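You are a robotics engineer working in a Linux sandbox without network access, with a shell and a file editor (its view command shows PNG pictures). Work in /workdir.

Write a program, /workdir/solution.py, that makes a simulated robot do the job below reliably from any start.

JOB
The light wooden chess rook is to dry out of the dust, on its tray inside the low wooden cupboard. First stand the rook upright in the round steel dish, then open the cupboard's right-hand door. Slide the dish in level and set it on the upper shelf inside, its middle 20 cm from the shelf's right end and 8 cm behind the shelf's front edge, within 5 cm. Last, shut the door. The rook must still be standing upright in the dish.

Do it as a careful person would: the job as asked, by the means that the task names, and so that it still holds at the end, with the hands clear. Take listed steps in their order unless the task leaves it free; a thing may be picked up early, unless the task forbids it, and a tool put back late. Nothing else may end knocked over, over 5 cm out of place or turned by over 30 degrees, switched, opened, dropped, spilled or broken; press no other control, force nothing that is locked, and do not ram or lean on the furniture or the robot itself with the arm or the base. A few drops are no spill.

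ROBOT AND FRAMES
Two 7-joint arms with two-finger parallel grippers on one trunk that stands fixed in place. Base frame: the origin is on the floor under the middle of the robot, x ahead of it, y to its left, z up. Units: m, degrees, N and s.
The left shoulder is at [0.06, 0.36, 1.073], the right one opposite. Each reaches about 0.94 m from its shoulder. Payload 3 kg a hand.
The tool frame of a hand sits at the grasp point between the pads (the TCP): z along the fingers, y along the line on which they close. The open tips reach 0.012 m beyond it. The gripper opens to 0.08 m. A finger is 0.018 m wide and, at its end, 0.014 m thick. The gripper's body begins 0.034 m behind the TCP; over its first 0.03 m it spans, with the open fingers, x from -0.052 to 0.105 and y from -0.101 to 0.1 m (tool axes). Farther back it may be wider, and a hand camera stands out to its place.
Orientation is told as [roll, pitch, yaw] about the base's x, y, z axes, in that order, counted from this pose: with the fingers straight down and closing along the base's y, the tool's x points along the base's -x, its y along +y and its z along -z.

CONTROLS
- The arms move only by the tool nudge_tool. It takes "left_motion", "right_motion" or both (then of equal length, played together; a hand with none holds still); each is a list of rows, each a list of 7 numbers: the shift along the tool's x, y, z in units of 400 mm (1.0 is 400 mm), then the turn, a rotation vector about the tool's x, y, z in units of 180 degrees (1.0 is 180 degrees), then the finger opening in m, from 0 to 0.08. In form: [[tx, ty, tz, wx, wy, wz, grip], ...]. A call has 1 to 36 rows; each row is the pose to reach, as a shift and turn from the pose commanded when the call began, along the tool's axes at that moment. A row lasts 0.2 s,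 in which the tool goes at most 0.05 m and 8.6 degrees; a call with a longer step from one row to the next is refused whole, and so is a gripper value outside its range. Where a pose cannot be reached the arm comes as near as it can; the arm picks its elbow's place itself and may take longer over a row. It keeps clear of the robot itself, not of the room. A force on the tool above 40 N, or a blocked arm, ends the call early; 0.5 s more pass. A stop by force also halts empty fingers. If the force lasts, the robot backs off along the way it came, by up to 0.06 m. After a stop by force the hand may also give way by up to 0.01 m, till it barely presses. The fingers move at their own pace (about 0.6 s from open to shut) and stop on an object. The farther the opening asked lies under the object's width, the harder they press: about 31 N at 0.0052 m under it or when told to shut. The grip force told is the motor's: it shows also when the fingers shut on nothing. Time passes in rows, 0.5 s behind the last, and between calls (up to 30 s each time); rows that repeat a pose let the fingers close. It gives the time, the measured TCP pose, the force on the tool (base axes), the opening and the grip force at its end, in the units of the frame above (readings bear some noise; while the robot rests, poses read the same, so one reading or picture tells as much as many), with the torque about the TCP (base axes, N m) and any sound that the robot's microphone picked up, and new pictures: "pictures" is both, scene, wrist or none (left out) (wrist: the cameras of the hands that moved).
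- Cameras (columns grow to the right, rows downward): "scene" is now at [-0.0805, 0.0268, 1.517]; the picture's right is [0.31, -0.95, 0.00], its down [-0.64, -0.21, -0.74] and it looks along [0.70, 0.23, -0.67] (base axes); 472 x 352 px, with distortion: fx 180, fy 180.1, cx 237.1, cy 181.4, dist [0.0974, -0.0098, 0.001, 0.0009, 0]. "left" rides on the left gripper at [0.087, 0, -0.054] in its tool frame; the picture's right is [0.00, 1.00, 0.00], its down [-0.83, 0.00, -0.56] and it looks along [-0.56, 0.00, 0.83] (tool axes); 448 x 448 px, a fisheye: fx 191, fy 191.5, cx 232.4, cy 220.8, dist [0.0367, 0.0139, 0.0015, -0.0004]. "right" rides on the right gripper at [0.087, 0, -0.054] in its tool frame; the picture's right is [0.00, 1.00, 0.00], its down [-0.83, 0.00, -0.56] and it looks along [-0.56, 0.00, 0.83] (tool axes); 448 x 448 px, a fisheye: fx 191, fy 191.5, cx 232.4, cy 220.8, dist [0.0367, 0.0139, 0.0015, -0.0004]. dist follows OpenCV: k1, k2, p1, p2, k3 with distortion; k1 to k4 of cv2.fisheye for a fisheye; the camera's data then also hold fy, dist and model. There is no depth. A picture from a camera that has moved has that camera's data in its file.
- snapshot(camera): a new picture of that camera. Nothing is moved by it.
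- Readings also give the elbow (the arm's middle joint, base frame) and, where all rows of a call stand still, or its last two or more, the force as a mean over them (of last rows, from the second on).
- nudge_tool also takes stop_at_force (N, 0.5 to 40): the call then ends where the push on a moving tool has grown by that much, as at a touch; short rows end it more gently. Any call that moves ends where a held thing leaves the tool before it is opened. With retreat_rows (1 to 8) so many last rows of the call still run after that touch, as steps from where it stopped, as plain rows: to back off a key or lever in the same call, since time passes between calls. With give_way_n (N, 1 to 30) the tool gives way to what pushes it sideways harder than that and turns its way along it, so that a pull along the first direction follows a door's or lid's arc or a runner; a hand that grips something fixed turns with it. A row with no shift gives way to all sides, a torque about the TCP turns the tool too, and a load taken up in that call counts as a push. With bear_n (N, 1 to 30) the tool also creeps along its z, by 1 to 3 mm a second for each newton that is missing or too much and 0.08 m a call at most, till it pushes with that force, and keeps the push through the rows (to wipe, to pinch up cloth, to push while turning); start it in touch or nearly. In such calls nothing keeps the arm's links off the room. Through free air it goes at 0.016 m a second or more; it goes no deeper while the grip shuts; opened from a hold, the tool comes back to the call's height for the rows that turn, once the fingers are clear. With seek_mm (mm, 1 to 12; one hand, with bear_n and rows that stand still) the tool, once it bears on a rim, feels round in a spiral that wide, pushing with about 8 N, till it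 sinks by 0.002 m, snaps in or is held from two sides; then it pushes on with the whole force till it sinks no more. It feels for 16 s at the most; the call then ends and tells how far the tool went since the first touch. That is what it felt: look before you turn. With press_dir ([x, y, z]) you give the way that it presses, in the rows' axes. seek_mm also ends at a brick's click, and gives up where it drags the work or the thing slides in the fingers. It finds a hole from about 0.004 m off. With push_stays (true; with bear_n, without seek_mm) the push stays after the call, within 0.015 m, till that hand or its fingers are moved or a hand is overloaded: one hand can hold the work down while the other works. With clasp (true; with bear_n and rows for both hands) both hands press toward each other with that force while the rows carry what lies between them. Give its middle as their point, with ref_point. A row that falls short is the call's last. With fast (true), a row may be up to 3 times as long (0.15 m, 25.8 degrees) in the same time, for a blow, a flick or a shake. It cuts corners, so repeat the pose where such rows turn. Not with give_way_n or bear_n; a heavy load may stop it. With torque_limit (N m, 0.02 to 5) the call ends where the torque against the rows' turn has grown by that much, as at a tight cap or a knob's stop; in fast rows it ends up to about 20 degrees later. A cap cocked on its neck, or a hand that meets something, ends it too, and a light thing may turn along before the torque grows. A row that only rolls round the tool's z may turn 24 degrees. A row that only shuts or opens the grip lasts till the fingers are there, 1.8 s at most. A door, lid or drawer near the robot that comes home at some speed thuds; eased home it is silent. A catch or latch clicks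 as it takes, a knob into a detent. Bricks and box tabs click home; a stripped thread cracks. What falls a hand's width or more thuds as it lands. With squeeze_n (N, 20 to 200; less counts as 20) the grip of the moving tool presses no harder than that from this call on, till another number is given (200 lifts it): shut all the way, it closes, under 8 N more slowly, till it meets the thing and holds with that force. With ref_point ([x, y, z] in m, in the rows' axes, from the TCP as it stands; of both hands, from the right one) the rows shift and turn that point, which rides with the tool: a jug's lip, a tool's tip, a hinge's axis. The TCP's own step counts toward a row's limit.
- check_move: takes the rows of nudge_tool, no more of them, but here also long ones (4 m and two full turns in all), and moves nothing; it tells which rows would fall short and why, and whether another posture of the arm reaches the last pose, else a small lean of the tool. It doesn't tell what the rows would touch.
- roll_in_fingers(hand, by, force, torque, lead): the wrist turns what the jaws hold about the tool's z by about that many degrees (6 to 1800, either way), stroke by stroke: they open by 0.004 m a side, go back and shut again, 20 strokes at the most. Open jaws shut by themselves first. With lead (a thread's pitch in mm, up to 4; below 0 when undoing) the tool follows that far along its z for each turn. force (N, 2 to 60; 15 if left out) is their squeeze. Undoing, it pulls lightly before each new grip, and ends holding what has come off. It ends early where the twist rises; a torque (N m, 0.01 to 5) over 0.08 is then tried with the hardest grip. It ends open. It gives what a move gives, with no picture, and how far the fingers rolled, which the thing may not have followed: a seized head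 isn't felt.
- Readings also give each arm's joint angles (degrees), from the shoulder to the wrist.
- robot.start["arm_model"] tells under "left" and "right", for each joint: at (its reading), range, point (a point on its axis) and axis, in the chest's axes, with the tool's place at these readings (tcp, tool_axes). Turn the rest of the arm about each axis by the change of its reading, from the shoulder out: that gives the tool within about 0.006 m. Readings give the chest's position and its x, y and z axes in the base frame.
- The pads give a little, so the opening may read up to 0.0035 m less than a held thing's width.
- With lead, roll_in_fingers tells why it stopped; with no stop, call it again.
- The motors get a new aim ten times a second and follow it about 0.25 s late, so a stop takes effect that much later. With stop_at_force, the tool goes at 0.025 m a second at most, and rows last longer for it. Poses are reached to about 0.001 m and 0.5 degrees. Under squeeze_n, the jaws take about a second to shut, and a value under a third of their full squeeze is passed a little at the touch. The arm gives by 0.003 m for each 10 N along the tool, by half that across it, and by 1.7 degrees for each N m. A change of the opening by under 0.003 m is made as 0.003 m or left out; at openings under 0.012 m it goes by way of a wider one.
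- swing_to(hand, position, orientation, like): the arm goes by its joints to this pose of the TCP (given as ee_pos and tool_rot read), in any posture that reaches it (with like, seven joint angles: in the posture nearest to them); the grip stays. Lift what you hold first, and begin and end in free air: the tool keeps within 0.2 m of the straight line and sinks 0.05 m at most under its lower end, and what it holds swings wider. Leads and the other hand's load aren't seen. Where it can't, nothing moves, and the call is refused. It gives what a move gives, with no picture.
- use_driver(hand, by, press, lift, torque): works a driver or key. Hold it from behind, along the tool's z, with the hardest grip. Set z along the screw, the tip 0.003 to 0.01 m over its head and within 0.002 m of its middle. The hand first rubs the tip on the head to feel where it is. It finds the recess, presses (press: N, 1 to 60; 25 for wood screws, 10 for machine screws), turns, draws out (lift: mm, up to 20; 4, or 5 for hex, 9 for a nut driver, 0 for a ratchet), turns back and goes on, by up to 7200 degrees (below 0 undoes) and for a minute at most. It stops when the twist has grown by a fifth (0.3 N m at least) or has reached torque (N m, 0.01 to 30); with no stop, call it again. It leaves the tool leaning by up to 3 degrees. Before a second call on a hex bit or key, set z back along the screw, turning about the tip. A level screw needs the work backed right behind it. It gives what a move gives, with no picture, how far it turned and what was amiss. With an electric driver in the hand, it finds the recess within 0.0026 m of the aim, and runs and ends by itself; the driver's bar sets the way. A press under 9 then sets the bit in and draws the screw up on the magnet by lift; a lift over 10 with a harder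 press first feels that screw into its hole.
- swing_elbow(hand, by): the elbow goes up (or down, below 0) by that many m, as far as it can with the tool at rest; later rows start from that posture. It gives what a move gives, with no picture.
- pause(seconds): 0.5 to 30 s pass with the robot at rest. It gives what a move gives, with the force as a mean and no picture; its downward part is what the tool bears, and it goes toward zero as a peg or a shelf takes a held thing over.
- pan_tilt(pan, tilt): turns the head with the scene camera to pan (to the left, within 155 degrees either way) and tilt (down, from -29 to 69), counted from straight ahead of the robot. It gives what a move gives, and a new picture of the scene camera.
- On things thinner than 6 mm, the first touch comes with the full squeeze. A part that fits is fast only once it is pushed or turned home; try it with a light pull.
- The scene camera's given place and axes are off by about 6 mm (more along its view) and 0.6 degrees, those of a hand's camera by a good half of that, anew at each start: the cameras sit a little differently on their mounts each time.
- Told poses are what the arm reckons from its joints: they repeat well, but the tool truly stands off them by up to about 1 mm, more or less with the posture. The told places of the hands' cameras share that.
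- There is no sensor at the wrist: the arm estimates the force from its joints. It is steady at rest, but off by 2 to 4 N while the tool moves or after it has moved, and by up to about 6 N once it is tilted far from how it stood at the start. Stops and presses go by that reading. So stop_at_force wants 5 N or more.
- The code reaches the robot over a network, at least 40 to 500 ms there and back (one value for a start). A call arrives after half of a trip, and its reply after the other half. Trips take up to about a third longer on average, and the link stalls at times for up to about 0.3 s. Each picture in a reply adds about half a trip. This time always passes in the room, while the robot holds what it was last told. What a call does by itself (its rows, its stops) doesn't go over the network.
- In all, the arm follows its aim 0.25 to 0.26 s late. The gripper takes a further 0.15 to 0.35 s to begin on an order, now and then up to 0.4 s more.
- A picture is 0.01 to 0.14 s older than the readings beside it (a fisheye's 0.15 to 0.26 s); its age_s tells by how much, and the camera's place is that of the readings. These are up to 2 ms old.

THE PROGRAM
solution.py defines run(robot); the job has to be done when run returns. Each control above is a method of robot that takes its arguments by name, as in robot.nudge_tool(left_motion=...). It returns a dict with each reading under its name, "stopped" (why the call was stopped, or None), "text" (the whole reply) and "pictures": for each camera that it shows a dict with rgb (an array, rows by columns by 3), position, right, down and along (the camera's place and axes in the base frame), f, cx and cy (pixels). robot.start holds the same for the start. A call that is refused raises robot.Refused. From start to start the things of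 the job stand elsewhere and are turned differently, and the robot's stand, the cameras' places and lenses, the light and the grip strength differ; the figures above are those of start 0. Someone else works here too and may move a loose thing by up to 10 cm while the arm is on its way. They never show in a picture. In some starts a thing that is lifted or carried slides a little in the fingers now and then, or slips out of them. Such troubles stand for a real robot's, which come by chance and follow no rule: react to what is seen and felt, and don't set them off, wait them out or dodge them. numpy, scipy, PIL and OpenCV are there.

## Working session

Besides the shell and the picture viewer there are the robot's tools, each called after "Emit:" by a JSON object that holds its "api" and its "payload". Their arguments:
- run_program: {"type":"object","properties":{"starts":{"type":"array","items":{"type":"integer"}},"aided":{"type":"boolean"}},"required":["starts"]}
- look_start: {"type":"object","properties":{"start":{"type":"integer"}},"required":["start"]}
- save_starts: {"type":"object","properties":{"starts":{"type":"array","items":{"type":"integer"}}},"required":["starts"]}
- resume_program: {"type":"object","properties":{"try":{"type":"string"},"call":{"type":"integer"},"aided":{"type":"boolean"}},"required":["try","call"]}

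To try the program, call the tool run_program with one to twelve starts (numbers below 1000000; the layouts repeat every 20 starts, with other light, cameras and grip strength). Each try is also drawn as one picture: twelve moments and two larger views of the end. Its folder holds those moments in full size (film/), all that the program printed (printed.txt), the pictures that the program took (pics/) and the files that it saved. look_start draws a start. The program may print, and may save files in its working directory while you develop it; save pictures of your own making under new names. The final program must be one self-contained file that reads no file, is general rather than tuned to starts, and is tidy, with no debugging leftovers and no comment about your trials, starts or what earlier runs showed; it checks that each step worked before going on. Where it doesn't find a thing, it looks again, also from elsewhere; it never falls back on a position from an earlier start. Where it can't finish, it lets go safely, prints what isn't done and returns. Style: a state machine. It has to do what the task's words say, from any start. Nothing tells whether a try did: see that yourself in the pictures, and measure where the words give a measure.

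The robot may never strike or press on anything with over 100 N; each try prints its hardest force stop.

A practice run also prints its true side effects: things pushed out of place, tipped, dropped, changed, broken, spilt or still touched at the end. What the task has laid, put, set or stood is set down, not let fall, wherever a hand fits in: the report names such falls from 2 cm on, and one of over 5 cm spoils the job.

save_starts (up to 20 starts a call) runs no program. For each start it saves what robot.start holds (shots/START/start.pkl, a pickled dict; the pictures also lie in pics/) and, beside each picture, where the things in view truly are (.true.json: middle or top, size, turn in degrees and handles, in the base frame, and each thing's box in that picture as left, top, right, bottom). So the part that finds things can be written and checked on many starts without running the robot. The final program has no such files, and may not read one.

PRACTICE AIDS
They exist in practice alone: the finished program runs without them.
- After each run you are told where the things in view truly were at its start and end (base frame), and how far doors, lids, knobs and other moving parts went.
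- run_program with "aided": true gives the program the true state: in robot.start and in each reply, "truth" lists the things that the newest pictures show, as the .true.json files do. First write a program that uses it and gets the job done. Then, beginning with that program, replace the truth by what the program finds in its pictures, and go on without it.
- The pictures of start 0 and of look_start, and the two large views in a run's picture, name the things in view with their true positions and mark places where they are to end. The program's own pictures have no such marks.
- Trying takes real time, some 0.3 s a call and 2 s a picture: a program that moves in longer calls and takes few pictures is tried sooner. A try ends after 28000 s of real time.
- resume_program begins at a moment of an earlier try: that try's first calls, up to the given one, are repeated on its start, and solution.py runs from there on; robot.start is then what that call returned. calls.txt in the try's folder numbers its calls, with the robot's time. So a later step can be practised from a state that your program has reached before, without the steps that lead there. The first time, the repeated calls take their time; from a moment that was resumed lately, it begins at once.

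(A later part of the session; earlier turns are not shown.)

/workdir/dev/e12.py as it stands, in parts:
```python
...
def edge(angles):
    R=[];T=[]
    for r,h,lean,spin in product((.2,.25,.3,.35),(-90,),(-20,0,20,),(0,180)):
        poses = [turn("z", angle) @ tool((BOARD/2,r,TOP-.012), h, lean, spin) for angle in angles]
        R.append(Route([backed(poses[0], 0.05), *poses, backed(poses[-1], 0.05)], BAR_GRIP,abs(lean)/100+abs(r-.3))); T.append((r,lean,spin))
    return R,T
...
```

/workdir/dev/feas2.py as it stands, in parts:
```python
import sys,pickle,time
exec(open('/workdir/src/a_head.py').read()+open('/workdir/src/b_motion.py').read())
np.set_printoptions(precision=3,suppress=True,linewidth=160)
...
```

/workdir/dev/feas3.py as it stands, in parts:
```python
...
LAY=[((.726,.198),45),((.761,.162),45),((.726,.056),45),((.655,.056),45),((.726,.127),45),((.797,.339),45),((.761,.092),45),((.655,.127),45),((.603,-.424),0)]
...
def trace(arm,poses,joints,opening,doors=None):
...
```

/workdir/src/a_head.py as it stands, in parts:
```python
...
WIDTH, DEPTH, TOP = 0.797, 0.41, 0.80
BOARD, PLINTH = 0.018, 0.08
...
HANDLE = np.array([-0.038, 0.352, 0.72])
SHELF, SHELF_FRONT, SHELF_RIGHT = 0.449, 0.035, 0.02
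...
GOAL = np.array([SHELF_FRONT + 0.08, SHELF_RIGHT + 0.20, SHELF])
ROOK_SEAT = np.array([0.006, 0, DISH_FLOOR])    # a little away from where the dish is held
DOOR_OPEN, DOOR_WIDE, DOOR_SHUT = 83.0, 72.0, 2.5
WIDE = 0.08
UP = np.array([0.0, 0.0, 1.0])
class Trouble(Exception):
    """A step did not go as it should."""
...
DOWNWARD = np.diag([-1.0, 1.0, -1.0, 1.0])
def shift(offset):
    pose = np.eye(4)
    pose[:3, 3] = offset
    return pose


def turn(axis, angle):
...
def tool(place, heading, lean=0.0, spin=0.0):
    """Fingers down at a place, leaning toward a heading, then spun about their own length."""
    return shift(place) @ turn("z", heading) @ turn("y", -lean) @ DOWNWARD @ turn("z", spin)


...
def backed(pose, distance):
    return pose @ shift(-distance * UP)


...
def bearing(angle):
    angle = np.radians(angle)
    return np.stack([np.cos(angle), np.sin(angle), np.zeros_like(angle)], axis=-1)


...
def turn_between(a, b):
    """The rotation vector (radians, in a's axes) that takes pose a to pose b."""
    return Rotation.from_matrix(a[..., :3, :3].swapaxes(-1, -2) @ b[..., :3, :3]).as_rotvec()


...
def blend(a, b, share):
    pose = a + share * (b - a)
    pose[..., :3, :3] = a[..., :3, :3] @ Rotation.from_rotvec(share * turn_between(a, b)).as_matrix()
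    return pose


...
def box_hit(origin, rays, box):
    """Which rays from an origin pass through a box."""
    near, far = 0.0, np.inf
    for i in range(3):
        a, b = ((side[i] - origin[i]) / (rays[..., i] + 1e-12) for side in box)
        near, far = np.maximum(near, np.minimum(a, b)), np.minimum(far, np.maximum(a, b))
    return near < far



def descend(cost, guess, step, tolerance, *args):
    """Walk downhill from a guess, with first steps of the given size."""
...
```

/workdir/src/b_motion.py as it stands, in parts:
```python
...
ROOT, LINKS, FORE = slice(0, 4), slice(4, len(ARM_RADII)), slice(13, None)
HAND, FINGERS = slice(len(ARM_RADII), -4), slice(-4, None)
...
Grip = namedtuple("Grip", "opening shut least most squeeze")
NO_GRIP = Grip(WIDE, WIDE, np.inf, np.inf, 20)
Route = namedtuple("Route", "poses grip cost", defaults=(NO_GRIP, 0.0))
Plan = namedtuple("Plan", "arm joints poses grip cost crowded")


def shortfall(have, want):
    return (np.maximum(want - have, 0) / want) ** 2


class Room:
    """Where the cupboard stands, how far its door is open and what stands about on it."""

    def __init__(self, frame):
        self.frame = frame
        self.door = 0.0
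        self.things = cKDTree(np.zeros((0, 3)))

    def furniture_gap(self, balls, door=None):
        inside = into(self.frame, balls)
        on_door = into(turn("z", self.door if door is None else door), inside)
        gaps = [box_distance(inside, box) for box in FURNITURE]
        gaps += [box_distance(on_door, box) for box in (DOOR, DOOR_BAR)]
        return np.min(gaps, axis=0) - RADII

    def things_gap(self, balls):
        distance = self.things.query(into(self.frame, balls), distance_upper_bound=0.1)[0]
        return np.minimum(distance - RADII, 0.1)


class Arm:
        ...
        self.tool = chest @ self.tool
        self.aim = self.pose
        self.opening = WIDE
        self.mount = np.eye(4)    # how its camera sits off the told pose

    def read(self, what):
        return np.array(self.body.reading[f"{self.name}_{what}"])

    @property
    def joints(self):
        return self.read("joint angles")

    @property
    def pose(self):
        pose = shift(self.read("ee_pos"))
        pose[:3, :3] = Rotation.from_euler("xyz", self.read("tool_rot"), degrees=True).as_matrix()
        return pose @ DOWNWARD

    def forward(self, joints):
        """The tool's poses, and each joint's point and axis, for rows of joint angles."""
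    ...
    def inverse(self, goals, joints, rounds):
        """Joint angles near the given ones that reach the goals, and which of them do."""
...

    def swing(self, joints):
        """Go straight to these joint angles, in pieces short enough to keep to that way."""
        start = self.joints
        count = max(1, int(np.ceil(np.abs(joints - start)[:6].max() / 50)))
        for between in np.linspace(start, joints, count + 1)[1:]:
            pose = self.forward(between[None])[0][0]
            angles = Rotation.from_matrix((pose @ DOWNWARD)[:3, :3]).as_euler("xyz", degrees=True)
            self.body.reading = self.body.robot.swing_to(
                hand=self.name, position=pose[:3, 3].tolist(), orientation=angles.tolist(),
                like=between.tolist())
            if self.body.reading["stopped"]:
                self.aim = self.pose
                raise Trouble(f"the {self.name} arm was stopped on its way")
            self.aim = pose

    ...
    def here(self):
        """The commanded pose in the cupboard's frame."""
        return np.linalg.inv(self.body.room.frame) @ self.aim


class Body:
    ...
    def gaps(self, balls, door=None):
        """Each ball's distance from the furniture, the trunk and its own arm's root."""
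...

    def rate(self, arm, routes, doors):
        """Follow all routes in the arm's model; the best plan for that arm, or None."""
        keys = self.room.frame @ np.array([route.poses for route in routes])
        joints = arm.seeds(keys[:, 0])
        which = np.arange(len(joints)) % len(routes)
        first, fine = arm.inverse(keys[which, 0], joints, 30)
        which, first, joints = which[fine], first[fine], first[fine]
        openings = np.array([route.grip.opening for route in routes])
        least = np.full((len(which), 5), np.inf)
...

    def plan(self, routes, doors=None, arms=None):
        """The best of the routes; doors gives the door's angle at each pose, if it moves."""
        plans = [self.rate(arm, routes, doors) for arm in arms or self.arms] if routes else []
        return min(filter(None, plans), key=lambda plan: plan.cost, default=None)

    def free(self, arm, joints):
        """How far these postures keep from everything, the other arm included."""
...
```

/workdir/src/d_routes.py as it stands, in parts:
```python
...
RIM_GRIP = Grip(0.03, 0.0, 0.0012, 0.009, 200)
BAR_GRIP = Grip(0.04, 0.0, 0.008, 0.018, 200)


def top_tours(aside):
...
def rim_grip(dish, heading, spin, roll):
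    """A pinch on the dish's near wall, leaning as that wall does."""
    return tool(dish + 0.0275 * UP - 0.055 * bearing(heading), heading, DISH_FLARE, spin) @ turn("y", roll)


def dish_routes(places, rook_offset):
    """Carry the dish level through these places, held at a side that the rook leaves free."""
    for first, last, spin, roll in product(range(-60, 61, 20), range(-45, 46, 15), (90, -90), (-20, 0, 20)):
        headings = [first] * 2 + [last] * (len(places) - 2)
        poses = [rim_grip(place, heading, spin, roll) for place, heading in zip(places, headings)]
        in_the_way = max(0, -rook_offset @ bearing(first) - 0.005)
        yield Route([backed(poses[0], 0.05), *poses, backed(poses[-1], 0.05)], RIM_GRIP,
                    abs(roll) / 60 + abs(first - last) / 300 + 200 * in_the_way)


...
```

```bash
cd /workdir && cp -r src /tmp/src_bak1 && python - <<'EOF'
import re
p='src/b_motion.py'; s=open(p).read()
old=s[s.index("    def rate(self, arm, routes, doors):"):s.index("    def plan(self, routes, doors=None, arms=None):")]
new='''    def margins(self, arm, joints, before, opening, door):
        """What postures leave to spare: gaps at links, hand and things; joint range; joint pace."""
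        balls = arm.balls(joints, opening)
        gap = self.gaps(balls, door)
        slack = np.minimum(joints - arm.low, arm.high - joints)
        slack[:, 3] = np.minimum(slack[:, 3], joints[:, 3] - 30)    # an elbow nearly straight
        return np.stack([gap[:, LINKS].min(1), gap[:, HAND].min(1), self.room.things_gap(balls).min(1),
                         slack.min(1), 45 - np.abs(joints - before).max(1)], axis=1)

    def rate(self, arm, routes, doors):
        """Follow all routes in the arm's model; the best plan for that arm, or None."""
        keys = self.room.frame @ np.array([route.poses for route in routes])
        seeds = arm.seeds(keys[:, 0])
        which = np.arange(len(seeds)) % len(routes)
        keys, openings = keys[which], np.array([route.grip.opening for route in routes])[which]
        first, fine = arm.inverse(keys[:, 0], seeds, 30)
        joints, swayed, least = first.copy(), first.copy(), np.full((len(first), 5), np.inf)
        elbows = self.random.uniform(-40, 40, len(first))
        for a, b, share in stops_along(keys, routes[0].pause):
            live = np.flatnonzero(fine)
            if not len(live):
                return None
            before, near = joints[live], joints[live]
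            if a == b > 0:
                near[:, 2] += np.clip(elbows[live] - near[:, 2], -20, 20)
            joints[live], fine[live] = arm.inverse(blend(keys[live, a], keys[live, b], share), near, 5)
            if a == b:
                swayed = joints.copy()
            door = doors and doors[a] + share * (doors[b] - doors[a])
            least[live] = np.minimum(least[live], self.margins(arm, joints[live], before, openings[live], door))
            fine &= np.all(least > [0.008, 0.002, -np.inf, 0, 0], axis=1)
        cost = shortfall(least, np.array([0.05, 0.02, 0.02, 30, 30])) @ [2, 1, 2, 2, 1]
        cost += np.array([route.cost for route in routes])[which]
        cost += np.abs(first - arm.joints).mean(axis=1) / 200 + np.abs(first[:, 2]) / 400
        best = np.where(fine, cost, np.inf).argmin()
        poses, grip, _, pause = routes[which[best]]
        plan = Plan(arm, first[best], poses, grip, cost[best], least[best, 2] < 0, pause, swayed[best])
        return plan if fine[best] else None

'''
s=s.replace(old,new)
s=s.replace('''Route = namedtuple("Route", "poses grip cost", defaults=(NO_GRIP, 0.0))
Plan = namedtuple("Plan", "arm joints poses grip cost crowded")
''','''# A route may pause at one of its poses for the elbow to be swayed into another posture.
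Route = namedtuple("Route", "poses grip cost pause", defaults=(NO_GRIP, 0.0, None))
Plan = namedtuple("Plan", "arm joints poses grip cost crowded pause swayed")
''')
s=s.replace('''class Room:''','''def stops_along(keys, pause):
    """Where routes are checked: between which two of their poses, and at what share of the way."""
    yield 0, 0, 0.0
    for leg in range(1, keys.shape[1]):
        a, b = keys[:, leg - 1], keys[:, leg]
        size = max(np.linalg.norm((a - b)[:, :3, 3], axis=1).max() / 0.05,
                   np.linalg.norm(turn_between(a, b), axis=1).max() / 0.25)
        yield from ((leg - 1, leg, share) for share in np.linspace(0, 1, int(size) + 2)[1:])
        if leg == pause:
            yield from [(leg, leg, 0.0)] * 6


class Room:''',1)
old=s[s.index("    def swing(self, joints):"):s.index("    @property\n    def here(self):")]
new='''    def swing(self, joints, tool_at_rest=False):
        """Go straight to these joint angles, in pieces short enough to keep to that way."""
        start = self.joints
        count = max(1, int(np.ceil(np.abs(joints - start)[:6].max() / (10 if tool_at_rest else 50))))
        for between in np.linspace(start, joints, count + 1)[1:]:
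            pose = self.aim if tool_at_rest else self.forward(between[None])[0][0]
            angles = Rotation.from_matrix((pose @ DOWNWARD)[:3, :3]).as_euler("xyz", degrees=True)
            self.body.reading = self.body.robot.swing_to(
                hand=self.name, position=pose[:3, 3].tolist(), orientation=angles.tolist(),
                like=between.tolist())
            if self.body.reading["stopped"]:
                self.aim = self.pose
                raise Trouble(f"the {self.name} arm was stopped on its way")
            self.aim = pose

'''
s=s.replace(old,new)
open(p,'w').write(s)

p='src/a_head.py'; s=open(p).read()
s=s.replace("DOOR_OPEN, DOOR_WIDE, DOOR_SHUT = 83.0, 72.0, 2.5","DOOR_OPEN, DOOR_WIDE, DOOR_AJAR, DOOR_SHUT = 90.0, 78.0, 22.0, 2.5")
s=s.replace("    return near < far\n\n\n\n","    return near < far\n\n\n")
open(p,'w').write(s)

p='src/d_routes.py'; s=open(p).read()
s=s[:s.index("def dish_routes(")]+'''def dish_routes(places, rook_offset, pause):
    """Carry the dish level through these places, held at a side that the rook leaves free."""
    for first, last, spin, roll in product(range(-60, 61, 15), range(-30, 31, 15), (90, -90), (-15, 0, 15)):
        headings = [first] * 2 + [last] * (len(places) - 2)
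        poses = [rim_grip(place, heading, spin, roll) for place, heading in zip(places, headings)]
        in_the_way = max(0, -rook_offset @ bearing(first) - 0.005)
        yield Route([backed(poses[0], 0.05), *poses, backed(poses[-1], 0.05)], RIM_GRIP,
                    abs(roll) / 100 + abs(first - last) / 300 + 200 * in_the_way, pause)


def way_in(start, end, lift):
    """The dish's places from the top, out over the front edge, down and in over the shelf."""
    return [start, start + lift * UP, np.array([-0.075, max(start[1], end[1]), TOP + lift]),
            np.array([-0.075, end[1], TOP - 0.14]), np.array([-0.04, end[1], SHELF + 0.018]),
            end + 0.018 * UP, end]


def door_routes(angles):
    """Take the door through these angles: by its handle if nearly shut, else by its top edge."""
    if min(angles) < DOOR_AJAR - DOOR_SHUT:
        grip, holds = BAR_GRIP, [tool(HANDLE, heading, lean, spin) for heading in range(-15, 31, 15)
                                 for lean, spin in ((28, 0), (40, 0), (55, 0), (62, 180), (75, 180))]
    else:
        grip, holds = EDGE_GRIP, [tool((BOARD / 2, reach, TOP - 0.014), 90, lean, spin)
                                  for reach, lean, spin in product((0.2, 0.25, 0.3), (-20, 0, 20), (0, 180))]
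    for hold in holds:
        poses = [turn("z", angle) @ hold for angle in angles]
        yield Route([backed(poses[0], 0.05), *poses, backed(poses[-1], 0.05)], grip)
'''
s=s.replace("BAR_GRIP = Grip(0.04, 0.0, 0.008, 0.018, 200)\n","BAR_GRIP = Grip(0.04, 0.0, 0.008, 0.018, 200)\nEDGE_GRIP = Grip(0.056, 0.013, 0.0145, 0.024, 20)\n")
open(p,'w').write(s)
EOF
cat > dev/e13.py <<'EOF'
exec(open('/workdir/dev/feas3.py').read().split("def diag")[0])
for piv,yaw in LAY:
    b.room=Room(shift([*piv,0])@turn('z',yaw)); print('==',piv,yaw); b.room.door=90
    arm=b.arms[0 if yaw else 1]
    for dish in ([.134,.279,.8],[.09,.36,.8],[.25,.3,.8]):
      for pause in (4,5):
        R=list(dish_routes(way_in(np.array(dish),GOAL,.018),np.zeros(3),pause)); T=list(product(range(-60, 61, 15), range(-30, 31, 15), (90, -90), (-15, 0, 15)))
        t=time.time(); p=b.rate(arm,R,None)
        print('  ',dish[:2],pause,p and ([t for t,r in zip(T,R) if r.poses is p.poses][0],round(float(p.cost),2),p.joints.round().astype(int).tolist(),p.swayed.round().astype(int).tolist()),'%.1f'%(time.time()-t))
EOF
python dev/e13.py
```

```text
== (0.726, 0.198) 45
   [0.134, 0.279] 4 ((15, 30, 90, -15), 1.5, [30, 17, -35, 148, 5, -7, -39], [54, 50, -19, 137, 52, -15, -27]) 2.7
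   [0.134, 0.279] 5 ((45, 30, 90, -15), 1.66, [67, 43, -63, 134, 46, 18, -31], [39, 83, -10, 107, 48, -22, -26]) 2.6
   [0.09, 0.36] 4 ((30, 30, -90, 15), 1.95, [16, 16, -9, 139, 112, -18, 54], [59, 55, -23, 119, 126, -9, 81]) 2.4
   [0.09, 0.36] 5 ((-15, -30, -90, -15), 1.88, [19, 21, -15, 131, 133, -27, -10], [57, 89, -23, 97, 130, -3, 33]) 2.4
   [0.25, 0.3] 4 ((0, 30, 90, -15), 1.55, [-38, 23, 16, 133, -20, -1, -52], [55, 50, -20, 138, 48, -15, -23]) 2.8
   [0.25, 0.3] 5 ((0, 30, 90, -15), 1.5, [-38, 23, 16, 133, -20, -1, -52], [40, 83, -11, 107, 46, -21, -23]) 2.6
== (0.761, 0.162) 45
   [0.134, 0.279] 4 ((-45, 0, 90, 0), 1.81, [1, 15, -6, 141, 46, 4, -139], [62, 51, -26, 133, 53, -2, -53]) 2.9
   [0.134, 0.279] 5 ((-45, 0, 90, 0), 1.78, [-24, 14, 15, 144, 13, 0, -113], [44, 82, -14, 104, 50, -11, -52]) 2.9
   [0.09, 0.36] 4 ((-30, 0, 90, 0), 1.71, [-1, 5, -12, 160, -1, -6, -87], [62, 51, -27, 133, 54, -2, -54]) 2.8
   [0.09, 0.36] 5 ((-30, 0, 90, 0), 1.89, [-1, 5, -16, 159, -16, -6, -75], [44, 82, -14, 104, 52, -11, -54]) 2.7
   [0.25, 0.3] 4 ((-45, 0, 90, 0), 1.85, [-2, 25, -13, 123, 44, 15, -144], [62, 51, -26, 133, 54, -2, -54]) 2.8
   [0.25, 0.3] 5 ((-30, 0, 90, 0), 1.76, [4, 25, -17, 126, 33, 10, -117], [44, 82, -14, 105, 50, -11, -52]) 2.9
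== (0.726, 0.056) 45
   [0.134, 0.279] 4 ((-60, -15, 90, 0), 2.31, [-44, 12, 39, 152, -7, -2, -105], [78, 53, -27, 131, 71, -1, -71]) 3.0
   [0.134, 0.279] 5 ((-30, 0, 90, 0), 2.45, [50, 13, -43, 151, 5, -1, -70], [63, 82, -20, 106, 38, -2, -24]) 2.9
   [0.09, 0.36] 4 ((-30, -15, -90, 0), 2.01, [15, 8, 2, 145, 124, -14, -5], [56, 52, -9, 112, 130, -19, 39]) 2.6
   [0.09, 0.36] 5 ((-45, -15, -90, 0), 2.19, [-4, -1, -2, 168, -14, -9, 98], [57, 85, -12, 89, 114, -11, 61]) 2.6
   [0.25, 0.3] 4 ((-30, 15, -90, 15), 2.56, [-54, 24, 42, 139, -4, 1, 88], [63, 56, -15, 108, 130, -17, 70]) 2.9
   [0.25, 0.3] 5 ((-45, -15, 90, 0), 2.41, [-18, 17, 10, 138, 9, 3, -108], [51, 81, -8, 103, 62, -16, -71]) 2.8
== (0.655, 0.056) 45
   [0.134, 0.279] 4 ((0, 15, 90, -15), 2.87, [57, 14, -35, 140, 131, -8, -156], [79, 55, -26, 116, 153, -12, -123]) 2.8
   [0.134, 0.279] 5 ((0, 15, -90, 15), 2.64, [57, 14, -35, 140, 131, -8, 24], [74, 88, -24, 89, 159, -7, 60]) 2.7
   [0.09, 0.36] 4 ((-30, -30, 90, 15), 2.5, [70, 14, -40, 150, 131, -23, -175], [63, 53, -8, 117, 134, -26, -150]) 1.5
   [0.09, 0.36] 5 ((-30, -30, 90, 15), 2.0, [70, 14, -40, 150, 131, -23, -175], [63, 87, -13, 88, 143, -19, -155]) 1.5
   [0.25, 0.3] 4 ((-45, -30, -90, -15), 2.52, [17, 22, -12, 125, 135, -19, -39], [64, 53, -10, 117, 138, -25, 27]) 2.7
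   [0.25, 0.3] 5 ((-45, -30, -90, -15), 2.21, [17, 22, -12, 125, 135, -19, -39], [63, 87, -13, 88, 143, -20, 25]) 2.7
== (0.726, 0.127) 45
   [0.134, 0.279] 4 ((0, 30, 90, -15), 1.84, [21, 13, -22, 152, -2, -10, -45], [73, 54, -30, 134, 45, -3, -9]) 2.8
   [0.134, 0.279] 5 ((-30, 0, 90, 0), 1.56, [28, 11, -29, 151, 13, -3, -87], [51, 81, -13, 107, 56, -11, -51]) 2.8
   [0.09, 0.36] 4 ((15, 15, -90, 15), 1.99, [51, 15, -39, 142, 128, -9, 33], [67, 55, -28, 115, 152, -7, 46]) 2.5
   [0.09, 0.36] 5 ((15, 15, -90, 15), 2.11, [51, 15, -39, 142, 128, -9, 33], [60, 88, -25, 87, 159, -3, 48]) 2.4
   [0.25, 0.3] 4 ((0, 30, 90, -15), 1.78, [-17, 20, 4, 137, -11, -4, -51], [72, 54, -30, 134, 41, -4, -6]) 2.7
   [0.25, 0.3] 5 ((15, 30, 90, -15), 1.76, [19, 24, -25, 134, 16, -1, -51], [57, 85, -19, 104, 50, -10, -12]) 2.7
== (0.797, 0.339) 45
   [0.134, 0.279] 4 ((15, 0, 90, 0), 1.94, [21, 32, -38, 121, 8, 18, -48], [23, 47, -16, 136, 27, -16, -59]) 2.9
   [0.134, 0.279] 5 ((0, 0, 90, 0), 1.94, [14, 29, -32, 125, 15, 11, -72], [13, 81, -9, 104, 30, -20, -62]) 2.8
   [0.09, 0.36] 4 ((-15, 0, 90, 0), 1.81, [-31, 16, 1, 141, -11, 1, -79], [23, 47, -15, 136, 29, -16, -61]) 2.9
   [0.09, 0.36] 5 ((-15, 0, 90, 0), 1.82, [-31, 16, 1, 141, -11, 1, -79], [13, 81, -10, 105, 27, -19, -58]) 2.8
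   [0.25, 0.3] 4 ((15, 0, 90, 0), 1.99, [5, 44, -32, 98, 15, 27, -58], [22, 47, -14, 136, 33, -16, -65]) 2.9
   [0.25, 0.3] 5 ((-15, 0, 90, 0), 2.0, [-7, 39, -21, 103, 29, 20, -106], [13, 81, -10, 105, 28, -19, -60]) 2.9
== (0.761, 0.092) 45
   [0.134, 0.279] 4 ((0, 15, 90, -15), 1.91, [42, 21, -28, 138, 63, -2, -94], [67, 55, -23, 124, 75, -7, -54]) 3.1
   [0.134, 0.279] 5 ((-15, 15, 90, -15), 1.83, [-14, 15, 15, 147, 11, -8, -74], [44, 85, -5, 92, 70, -21, -60]) 3.0
   [0.09, 0.36] 4 ((0, 15, 90, -15), 1.75, [8, 8, 1, 159, 35, -15, -75], [48, 53, -4, 115, 95, -22, -85]) 2.9
   [0.09, 0.36] 5 ((-15, 15, 90, -15), 1.9, [1, 8, -16, 159, -44, -16, -32], [46, 85, -7, 94, 66, -19, -53]) 2.9
   [0.25, 0.3] 4 ((0, 15, 90, -15), 1.88, [21, 26, -21, 126, 54, 5, -98], [67, 55, -23, 124, 75, -8, -54]) 3.0
   [0.25, 0.3] 5 ((-15, -15, 90, 0), 1.86, [41, 33, -44, 126, 42, 14, -94], [42, 82, -5, 99, 64, -18, -82]) 2.9
== (0.655, 0.127) 45
   [0.134, 0.279] 4 ((-30, -30, -90, -15), 2.07, [43, 21, -30, 132, 142, -23, -21], [72, 54, -26, 124, 160, -13, 2]) 2.5
   [0.134, 0.279] 5 ((15, 30, -90, 15), 1.87, [41, 15, -24, 140, 116, -13, 48], [66, 88, -20, 93, 141, -8, 85]) 2.4
   [0.09, 0.36] 4 ((-30, -30, 90, 15), 2.19, [74, 13, -55, 156, 118, -16, -172], [71, 53, -22, 126, 145, -14, -161]) 1.1
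   [0.09, 0.36] 5 ((-30, -15, 90, 15), 2.09, [74, 13, -55, 156, 118, -16, -172], [50, 85, -7, 91, 131, -23, -139]) 1.1
   [0.25, 0.3] 4 ((-45, -30, -90, -15), 2.3, [-4, 21, 1, 125, 127, -18, -41], [71, 53, -22, 126, 144, -14, 19]) 2.1
   [0.25, 0.3] 5 ((-45, -30, -90, -15), 2.0, [-4, 21, 1, 125, 127, -18, -41], [65, 87, -21, 96, 159, -8, 11]) 2.1
== (0.603, -0.424) 0
   [0.134, 0.279] 4 ((0, 0, -90, 15), 1.34, [10, 29, 14, 112, -54, 36, -22], [51, 43, -29, 130, -102, 5, 45]) 2.5
   [0.134, 0.279] 5 ((0, 0, -90, 15), 1.3, [25, 28, -2, 113, -44, 32, -27], [38, 76, -18, 98, -108, 8, 56]) 2.5
   [0.09, 0.36] 4 ((0, 0, -90, 15), 1.33, [19, 30, 15, 111, -52, 41, -15], [56, 45, -33, 130, -102, 1, 48]) 2.6
   [0.09, 0.36] 5 ((-15, 0, -90, 15), 1.32, [33, 33, 2, 104, -38, 48, -10], [43, 78, -22, 97, -108, 4, 60]) 2.6
   [0.25, 0.3] 4 ((-15, 0, -90, 15), 1.33, [25, 52, 0, 72, -33, 54, -28], [51, 43, -29, 130, -102, 5, 45]) 2.2
   [0.25, 0.3] 5 ((0, 0, -90, 15), 1.34, [12, 47, 13, 83, -47, 45, -35], [39, 76, -18, 98, -108, 8, 56]) 2.2
```

```bash
cd /workdir && cat > dev/e14.py <<'EOF'
exec(open('/workdir/dev/feas3.py').read().split("if __name__")[0])
for piv,yaw in LAY[2:4]:
    b.room=Room(shift([*piv,0])@turn('z',yaw)); print('==',piv,yaw); b.room.door=90
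    arm=b.arms[0 if yaw else 1]
    for dish in ([.134,.279,.8],):
      for pause in (5,):
        R=list(dish_routes(way_in(np.array(dish),GOAL,.018),np.zeros(3),pause)); T=list(product(range(-60, 61, 15), range(-30, 31, 15), (90, -90), (-15, 0, 15)))
        t=time.time(); p=b.rate(arm,R,None)
        print('  ',dish[:2],pause,p and ([t for t,r in zip(T,R) if r.poses is p.poses][0],round(float(p.cost),2),p.joints.round().astype(int).tolist(),p.swayed.round().astype(int).tolist()),'%.1f'%(time.time()-t))
        trace(arm,p.poses[:pause+1],p.joints,.03); trace(arm,p.poses[pause:],p.swayed,.03)
EOF
python dev/e14.py
```

```text
== (0.726, 0.056) 45
   [0.134, 0.279] 5 ((-45, -15, 90, 0), 2.41, [15, 10, -8, 151, 26, -3, -109], [50, 81, -6, 101, 67, -17, -77]) 2.5
  leg 1 1.00 True [   2   20    6  146   33   -9 -116] link 13 0.127 furn hand 0 0.025 furn
  leg 2 1.00 True [   7   17    1  146   33   -6 -116] link 13 0.145 furn hand 0 0.043 furn
  leg 3 0.20 True [  29   16  -14  150   39   -7 -107] link 13 0.155 furn hand 0 0.052 furn
  leg 3 0.40 True [ 57  17 -33 152  47  -6 -99] link 13 0.132 root hand 4 0.077 furn
  leg 3 0.60 True [ 83  21 -51 154  53  -2 -88] link 13 0.103 root hand 16 0.085 furn
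  leg 3 0.80 True [104  28 -63 155  55   5 -75] link 6 0.063 trunk hand 16 0.107 furn
  leg 3 1.00 True [119  36 -69 155  56  14 -60] link 6 0.006 trunk hand 10 0.135 furn
  leg 4 0.25 True [104  37 -54 150  60   9 -63] link 6 0.026 trunk hand 10 0.105 furn
  leg 4 0.50 True [ 92  41 -42 144  65   5 -66] link 6 0.054 trunk hand 10 0.083 furn
  leg 4 0.75 True [ 84  47 -33 138  69   2 -69] link 6 0.082 trunk hand 10 0.072 furn
  leg 4 1.00 True [ 78  53 -27 131  71  -1 -71] link 6 0.105 trunk hand 10 0.073 furn
  leg 5 0.25 True [ 66  58 -17 124  76  -8 -79] link 13 0.090 trunk hand 11 0.080 furn
  leg 5 0.50 True [ 55  65  -8 116  75 -15 -84] link 13 0.078 trunk hand 11 0.097 furn
  leg 5 0.75 True [ 50  73  -4 109  71 -18 -83] link 13 0.084 trunk hand 16 0.102 furn
  leg 5 1.00 True [ 49  81  -5 100  70 -17 -81] link 13 0.097 trunk hand 16 0.094 furn
  leg 1 0.25 True [ 44  82  -6 100  62 -17 -78] link 13 0.094 furn hand 16 0.067 furn
  leg 1 0.50 True [ 40  82  -7  99  59 -16 -80] link 13 0.066 furn hand 16 0.050 furn
  leg 1 0.75 True [ 36  83  -8  96  57 -15 -81] link 13 0.043 furn hand 16 0.048 furn
  leg 1 1.00 True [ 33  84 -10  93  54 -12 -82] link 13 0.019 furn hand 16 0.048 furn
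  leg 2 1.00 True [ 33  87 -10  90  55 -11 -81] link 13 0.017 furn hand 2 0.048 furn
  leg 3 1.00 True [ 32  78  -7 100  55 -15 -84] link 16 0.028 furn hand 16 0.043 furn
== (0.655, 0.056) 45
   [0.134, 0.279] 5 ((0, 15, -90, 15), 2.59, [57, 14, -35, 140, 131, -8, 24], [73, 88, -24, 89, 160, -7, 59]) 2.3
  leg 1 0.50 True [ 57  20 -35 138 131  -4  25] link 15 0.180 furn hand 8 0.059 furn
  leg 1 1.00 True [ 56  25 -35 136 132  -1  26] link 15 0.157 furn hand 8 0.036 furn
  leg 2 1.00 True [ 53  21 -32 137 129  -4  27] link 15 0.175 furn hand 10 0.051 furn
  leg 3 0.20 True [ 65  22 -39 138 138  -6  26] link 6 0.176 trunk hand 8 0.067 furn
  leg 3 0.40 True [ 75  23 -43 139 145  -9  29] link 6 0.144 trunk hand 4 0.082 furn
  leg 3 0.60 True [ 84  25 -45 139 150 -12  33] link 6 0.115 trunk hand 2 0.098 furn
  leg 3 0.80 True [ 90  26 -45 138 155 -16  37] link 6 0.089 trunk hand 0 0.114 furn
  leg 3 1.00 True [ 95  28 -44 136 159 -20  41] link 6 0.066 trunk hand 0 0.135 furn
  leg 4 0.25 False [ 89  35 -38 132 160 -17  43] link 6 0.068 trunk hand 0 0.106 furn
  leg 4 0.50 True [ 85  42 -33 127 160 -14  45] link 6 0.076 trunk hand 0 0.084 furn
  leg 4 0.75 True [ 82  49 -30 121 160 -13  48] link 6 0.087 trunk hand 0 0.075 furn
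  leg 4 1.00 True [ 79  55 -27 115 160 -12  50] link 13 0.080 trunk hand 0 0.076 furn
  leg 5 0.25 True [ 78  63 -26 111 160  -9  52] link 13 0.056 trunk hand 1 0.086 furn
  leg 5 0.50 True [ 77  71 -25 105 160  -7  55] link 12 0.042 trunk hand 16 0.088 furn
  leg 5 0.75 True [ 75  80 -25  98 160  -6  57] link 12 0.034 trunk hand 16 0.088 furn
  leg 5 1.00 True [ 73  88 -24  89 160  -7  59] link 11 0.025 trunk hand 16 0.089 furn
  leg 1 0.25 True [ 69  88 -25  89 158  -5  57] link 11 0.054 trunk hand 16 0.089 furn
  leg 1 0.50 True [ 64  88 -25  88 155  -3  56] link 11 0.084 trunk hand 16 0.089 furn
  leg 1 0.75 True [ 59  89 -26  87 152  -2  55] link 16 0.073 furn hand 6 0.079 furn
  leg 1 1.00 True [ 54  89 -25  85 148  -1  53] link 16 0.040 furn hand 8 0.063 furn
  leg 2 1.00 True [ 53  92 -25  81 148  -2  54] link 16 0.052 furn hand 8 0.048 furn
  leg 3 0.50 True [ 56  88 -26  87 150   0  53] link 16 0.046 furn hand 6 0.072 furn
  leg 3 1.00 True [ 59  84 -27  93 151   1  53] link 16 0.047 furn hand 20 0.092 furn
```

```bash
cd /workdir && cat > dev/e15.py <<'EOF'
exec(open('/workdir/dev/feas3.py').read().split("if __name__")[0])
def rate2(self, arm, routes, pauses, always=False):
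        keys = self.room.frame @ np.array([route.poses for route in routes])
        seeds = arm.seeds(keys[:, 0])
        which = np.arange(len(seeds)) % len(routes)
        keys, openings = keys[which], np.array([route.grip.opening for route in routes])[which]
        first, fine = arm.inverse(keys[:, 0], seeds, 30)
        joints, least = first.copy(), np.full((len(first), 5), np.inf)
        elbows = self.random.uniform(-25, 25, len(first))
        st=[]
        for s in stops_along(keys,None):
            st.append(s)
            if s[2]==1 and s[1] in pauses: st+=[(s[1],s[1],0.)]*5
        for a, c, share in st:
            live = np.flatnonzero(fine)
            if not len(live): return None
            before, near = joints[live], joints[live]
            if a == c > 0 or always: near[:, 2] += np.clip(elbows[live] - near[:, 2], -20, 20)
            joints[live], fine[live] = arm.inverse(blend(keys[live, a], keys[live, c], share), near, 5)
            least[live] = np.minimum(least[live], self.margins(arm, joints[live], before, openings[live], None))
            fine &= np.all(least > [0.008, 0.002, -np.inf, 0, 0], axis=1)
        cost = shortfall(least, np.array([0.05, 0.02, 0.02, 30, 30])) @ [2, 1, 2, 2, 1]
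        best = np.where(fine, cost, np.inf).argmin()
        return fine[best] and (T[which[best]],round(float(cost[best]),2),least[best][[0,1,3,4]],first[best].round().astype(int),joints[best].round().astype(int),int(elbows[best]),int(fine.sum()))
for piv,yaw in [LAY[i] for i in (2,3,7,5,0)]:
    b.room=Room(shift([*piv,0])@turn('z',yaw)); print('==',piv,yaw); b.room.door=90
    arm=b.arms[0 if yaw else 1]
    for dish in ([.134,.279,.8],[.09,.36,.8]):
      for pauses,always in (((3,5),False),((2,3,4,5),False),((),True)):
        R=list(dish_routes(way_in(np.array(dish),GOAL,.018),np.zeros(3),None)); T=list(product(range(-60, 61, 15), range(-30, 31, 15), (90, -90), (-15, 0, 15)))
        t=time.time(); p=rate2(b,arm,R,pauses,always)
        print('  ',dish[:2],pauses,p,'%.1f'%(time.time()-t))
EOF
python dev/e15.py | sed 's/array//g'
```

```text
== (0.726, 0.056) 45
   [0.134, 0.279] (3, 5) ((-15, 0, 90, -15), 1.63, ([ 0.03 ,  0.031,  5.693, 27.051]), ([  11,   14,    5,  140,   91,   -6, -139]), ([  52,   85,  -28,   89,  144,    8, -139]), -9, 4) 2.9
   [0.134, 0.279] (2, 3, 4, 5) ((-15, 15, -90, 15), 1.4, ([ 0.04 ,  0.031,  5.698, 27.033]), ([ 11,  14,   5, 140,  91,  -6,  41]), ([ 49,  86, -21,  84, 114,  -4,  81]), -6, 9) 4.0
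   [0.134, 0.279] () ((-15, 15, -90, 15), 1.43, ([ 0.04 ,  0.031,  5.426, 27.422]), ([ 11,  14,   5, 140,  91,  -6,  41]), ([ 46,  86, -19,  82, 119,  -7,  73]), 3, 13) 2.2
   [0.09, 0.36] (3, 5) ((-15, 15, 90, -15), 1.45, ([ 0.04 ,  0.04 ,  5.326, 25.386]), ([  4,   2,  -8, 169, -14, -18, -52]), ([ 31,  81,  -3,  94,  61, -21, -64]), -3, 13) 2.7
   [0.09, 0.36] (2, 3, 4, 5) ((-30, -15, 90, 0), 1.55, ([ 0.024,  0.039,  9.339, 24.141]), ([  15,    8,    2,  145,  124,  -14, -185]), ([  39,   81,  -12,   89,  101,   -9, -124]), 9, 12) 3.5
   [0.09, 0.36] () ((0, 15, 90, -15), 1.43, ([ 0.04 ,  0.042,  5.36 , 28.947]), ([ -9,   6,  29, 161,  55, -19, -86]), ([  48,   86,  -20,   83,  116,   -5, -101]), -8, 17) 2.1
== (0.655, 0.056) 45
   [0.134, 0.279] (3, 5) ((-45, 0, 90, 0), 2.55, ([ 0.009,  0.025,  7.851, 18.659]), ([ 45,   2, -45, 165,  -9,  -8, -81]), ([ 46,  76, -16, 113,  36, -12, -38]), 8, 1) 2.9
   [0.134, 0.279] (2, 3, 4, 5) ((-60, 0, 90, 15), 2.45, ([ 0.009,  0.023,  7.795, 25.799]), ([-97, -17,  95, 164, -35, -13, -64]), ([-116,  -84,  148,  104,   44,   20,  -32]), 15, 3) 3.8
   [0.134, 0.279] () ((0, 15, -90, 15), 2.52, ([ 0.012,  0.036,  5.381, 35.735]), ([ 57,  14, -35, 140, 131,  -8,  24]), ([ 62,  85, -28,  95, 144,   3,  64]), -21, 1) 2.2
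   [0.09, 0.36] (3, 5) ((-30, -30, 90, 15), 1.65, ([ 0.028,  0.039,  6.13 , 35.795]), ([  70,   14,  -40,  150,  131,  -23, -175]), ([  48,   84,  -17,   88,  141,  -15, -169]), -24, 1) 1.4
   [0.09, 0.36] (2, 3, 4, 5) ((0, 0, -90, 0), 1.78, ([ 0.028,  0.05 ,  5.09 , 33.667]), ([ 21,  10,   8, 147, 124, -28,  36]), ([ 42,  81, -12,  85, 138, -16,  36]), -15, 3) 2.1
   [0.09, 0.36] () ((-45, -30, -90, -15), 1.31, ([ 0.04 ,  0.03 ,  6.457, 33.347]), ([ 97,  18, -75, 153, 149, -10, -32]), ([ 48,  84, -19,  86, 150, -15,   3]), -22, 4) 1.2
== (0.655, 0.127) 45
   [0.134, 0.279] (3, 5) ((-60, 0, 90, 0), 1.58, ([ 0.028,  0.025,  6.956, 32.074]), ([  66,    7,  -68,  154,   79,   12, -182]), ([  48,   81,  -21,   98,  122,   -2, -123]), -13, 9) 2.4
   [0.134, 0.279] (2, 3, 4, 5) ((-45, -30, 90, 15), 1.68, ([ 0.025,  0.023,  6.821, 35.728]), ([  48,   16,  -36,  142,  126,  -13, -200]), ([  51,   84,  -24,   97,  133,   -4, -157]), -24, 9) 3.6
   [0.134, 0.279] () ((-30, 0, 90, 0), 1.48, ([ 0.028,  0.028,  8.163, 25.813]), ([ -14,   10,   23,  142,  122,  -15, -192]), ([  44,   81,  -19,   96,  129,   -4, -132]), -18, 18) 2.1
   [0.09, 0.36] (3, 5) ((15, 30, -90, 15), 1.32, ([ 0.041,  0.043,  6.18 , 34.188]), ([ 94,  16, -77, 155, 133,  -3,  34]), ([ 51,  85, -24,  92, 132,  -4,  79]), -23, 4) 1.1
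   [0.09, 0.36] (2, 3, 4, 5) ((-30, -30, -90, -15), 1.8, ([ 0.029,  0.039,  4.552, 32.821]), ([ 79,  19, -66, 149, 150, -14, -28]), ([ 50,  84, -23,  97, 136,  -4,  19]), -24, 3) 1.5
   [0.09, 0.36] () ((0, 0, 90, 0), 1.83, ([ 0.028,  0.05 ,  5.113, 22.595]), ([  15,    7,    3,  152,  117,  -23, -148]), ([ 24,  75,  -1, 110,  57, -24, -77]), 4, 2) 1.0
== (0.797, 0.339) 45
   [0.134, 0.279] (3, 5) ((0, 0, 90, 0), 1.62, ([ 0.027,  0.037,  6.672, 28.415]), ([ 14,  29, -32, 125,  15,  11, -72]), ([  3,  82, -15,  89,  16,  -5, -58]), -6, 78) 3.0
   [0.134, 0.279] (2, 3, 4, 5) ((-30, 0, 90, 0), 1.62, ([ 0.028,  0.028,  6.599, 26.961]), ([ -30,   24,    7,  128,    7,    7, -107]), ([  3,  82, -15,  88,  17,  -5, -59]), -15, 61) 3.9
   [0.134, 0.279] () ((-30, 0, 90, 0), 1.66, ([ 0.028,  0.028,  6.19 , 29.271]), ([ -30,   24,    7,  128,    7,    7, -107]), ([  4,  82, -15,  88,  21,  -5, -63]), 23, 63) 2.1
   [0.09, 0.36] (3, 5) ((60, 0, 90, 0), 1.62, ([ 0.028,  0.025,  6.586, 28.78 ]), ([ 29,  38, -49, 115,   9,  39,  -6]), ([  3,  82, -15,  88,  17,  -5, -59]), 9, 72) 3.0
   [0.09, 0.36] (2, 3, 4, 5) ((15, 0, 90, 0), 1.64, ([ 0.028,  0.05 ,  6.384, 28.198]), ([ 38,  33, -55, 134,  41,  14, -77]), ([  4,  82, -15,  88,  20,  -5, -62]), -16, 50) 3.6
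   [0.09, 0.36] () ((-15, 0, 90, 0), 1.62, ([ 0.028,  0.043,  6.597, 27.542]), ([-45,  17,  12, 140, -34,   3, -61]), ([  3,  82, -15,  88,  17,  -5, -59]), -7, 39) 2.1
== (0.726, 0.198) 45
   [0.134, 0.279] (3, 5) ((15, 30, 90, -15), 1.06, ([ 0.041,  0.035,  8.927, 26.59 ]), ([ 30,  17, -35, 148,   5,  -7, -39]), ([ 25,  81, -14, 100,  38, -16, -31]), 10, 67) 2.7
   [0.134, 0.279] (2, 3, 4, 5) ((45, 30, 90, -15), 1.1, ([ 0.041,  0.023,  8.463, 26.813]), ([ 67,  43, -63, 134,  46,  18, -31]), ([ 24,  81, -11,  98,  48, -16, -43]), 16, 53) 3.4
   [0.134, 0.279] () ((45, 30, 90, -15), 1.08, ([ 0.041,  0.023,  8.766, 26.601]), ([ 67,  43, -63, 134,  46,  18, -31]), ([ 24,  81, -12,  99,  45, -16, -40]), 8, 63) 2.0
   [0.09, 0.36] (3, 5) ((0, 30, 90, -15), 1.33, ([ 0.041,  0.042,  6.105, 28.949]), ([-19,   5,  -3, 164, -22, -16, -48]), ([ 26,  81, -15, 101,  34, -16, -27]), -21, 26) 2.3
   [0.09, 0.36] (2, 3, 4, 5) ((15, 30, 90, -15), 1.13, ([ 0.041,  0.042,  8.051, 30.726]), ([-18,   8,  20, 157,  56, -17, -90]), ([ 25,  81, -14, 100,  38, -16, -32]), -16, 23) 3.3
   [0.09, 0.36] () ((15, 30, 90, -15), 1.05, ([ 0.041,  0.042,  9.001, 28.59 ]), ([ 35,   8, -43, 163,  12, -14, -51]), ([ 26,  81, -15, 101,  34, -16, -27]), -18, 27) 1.9
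```

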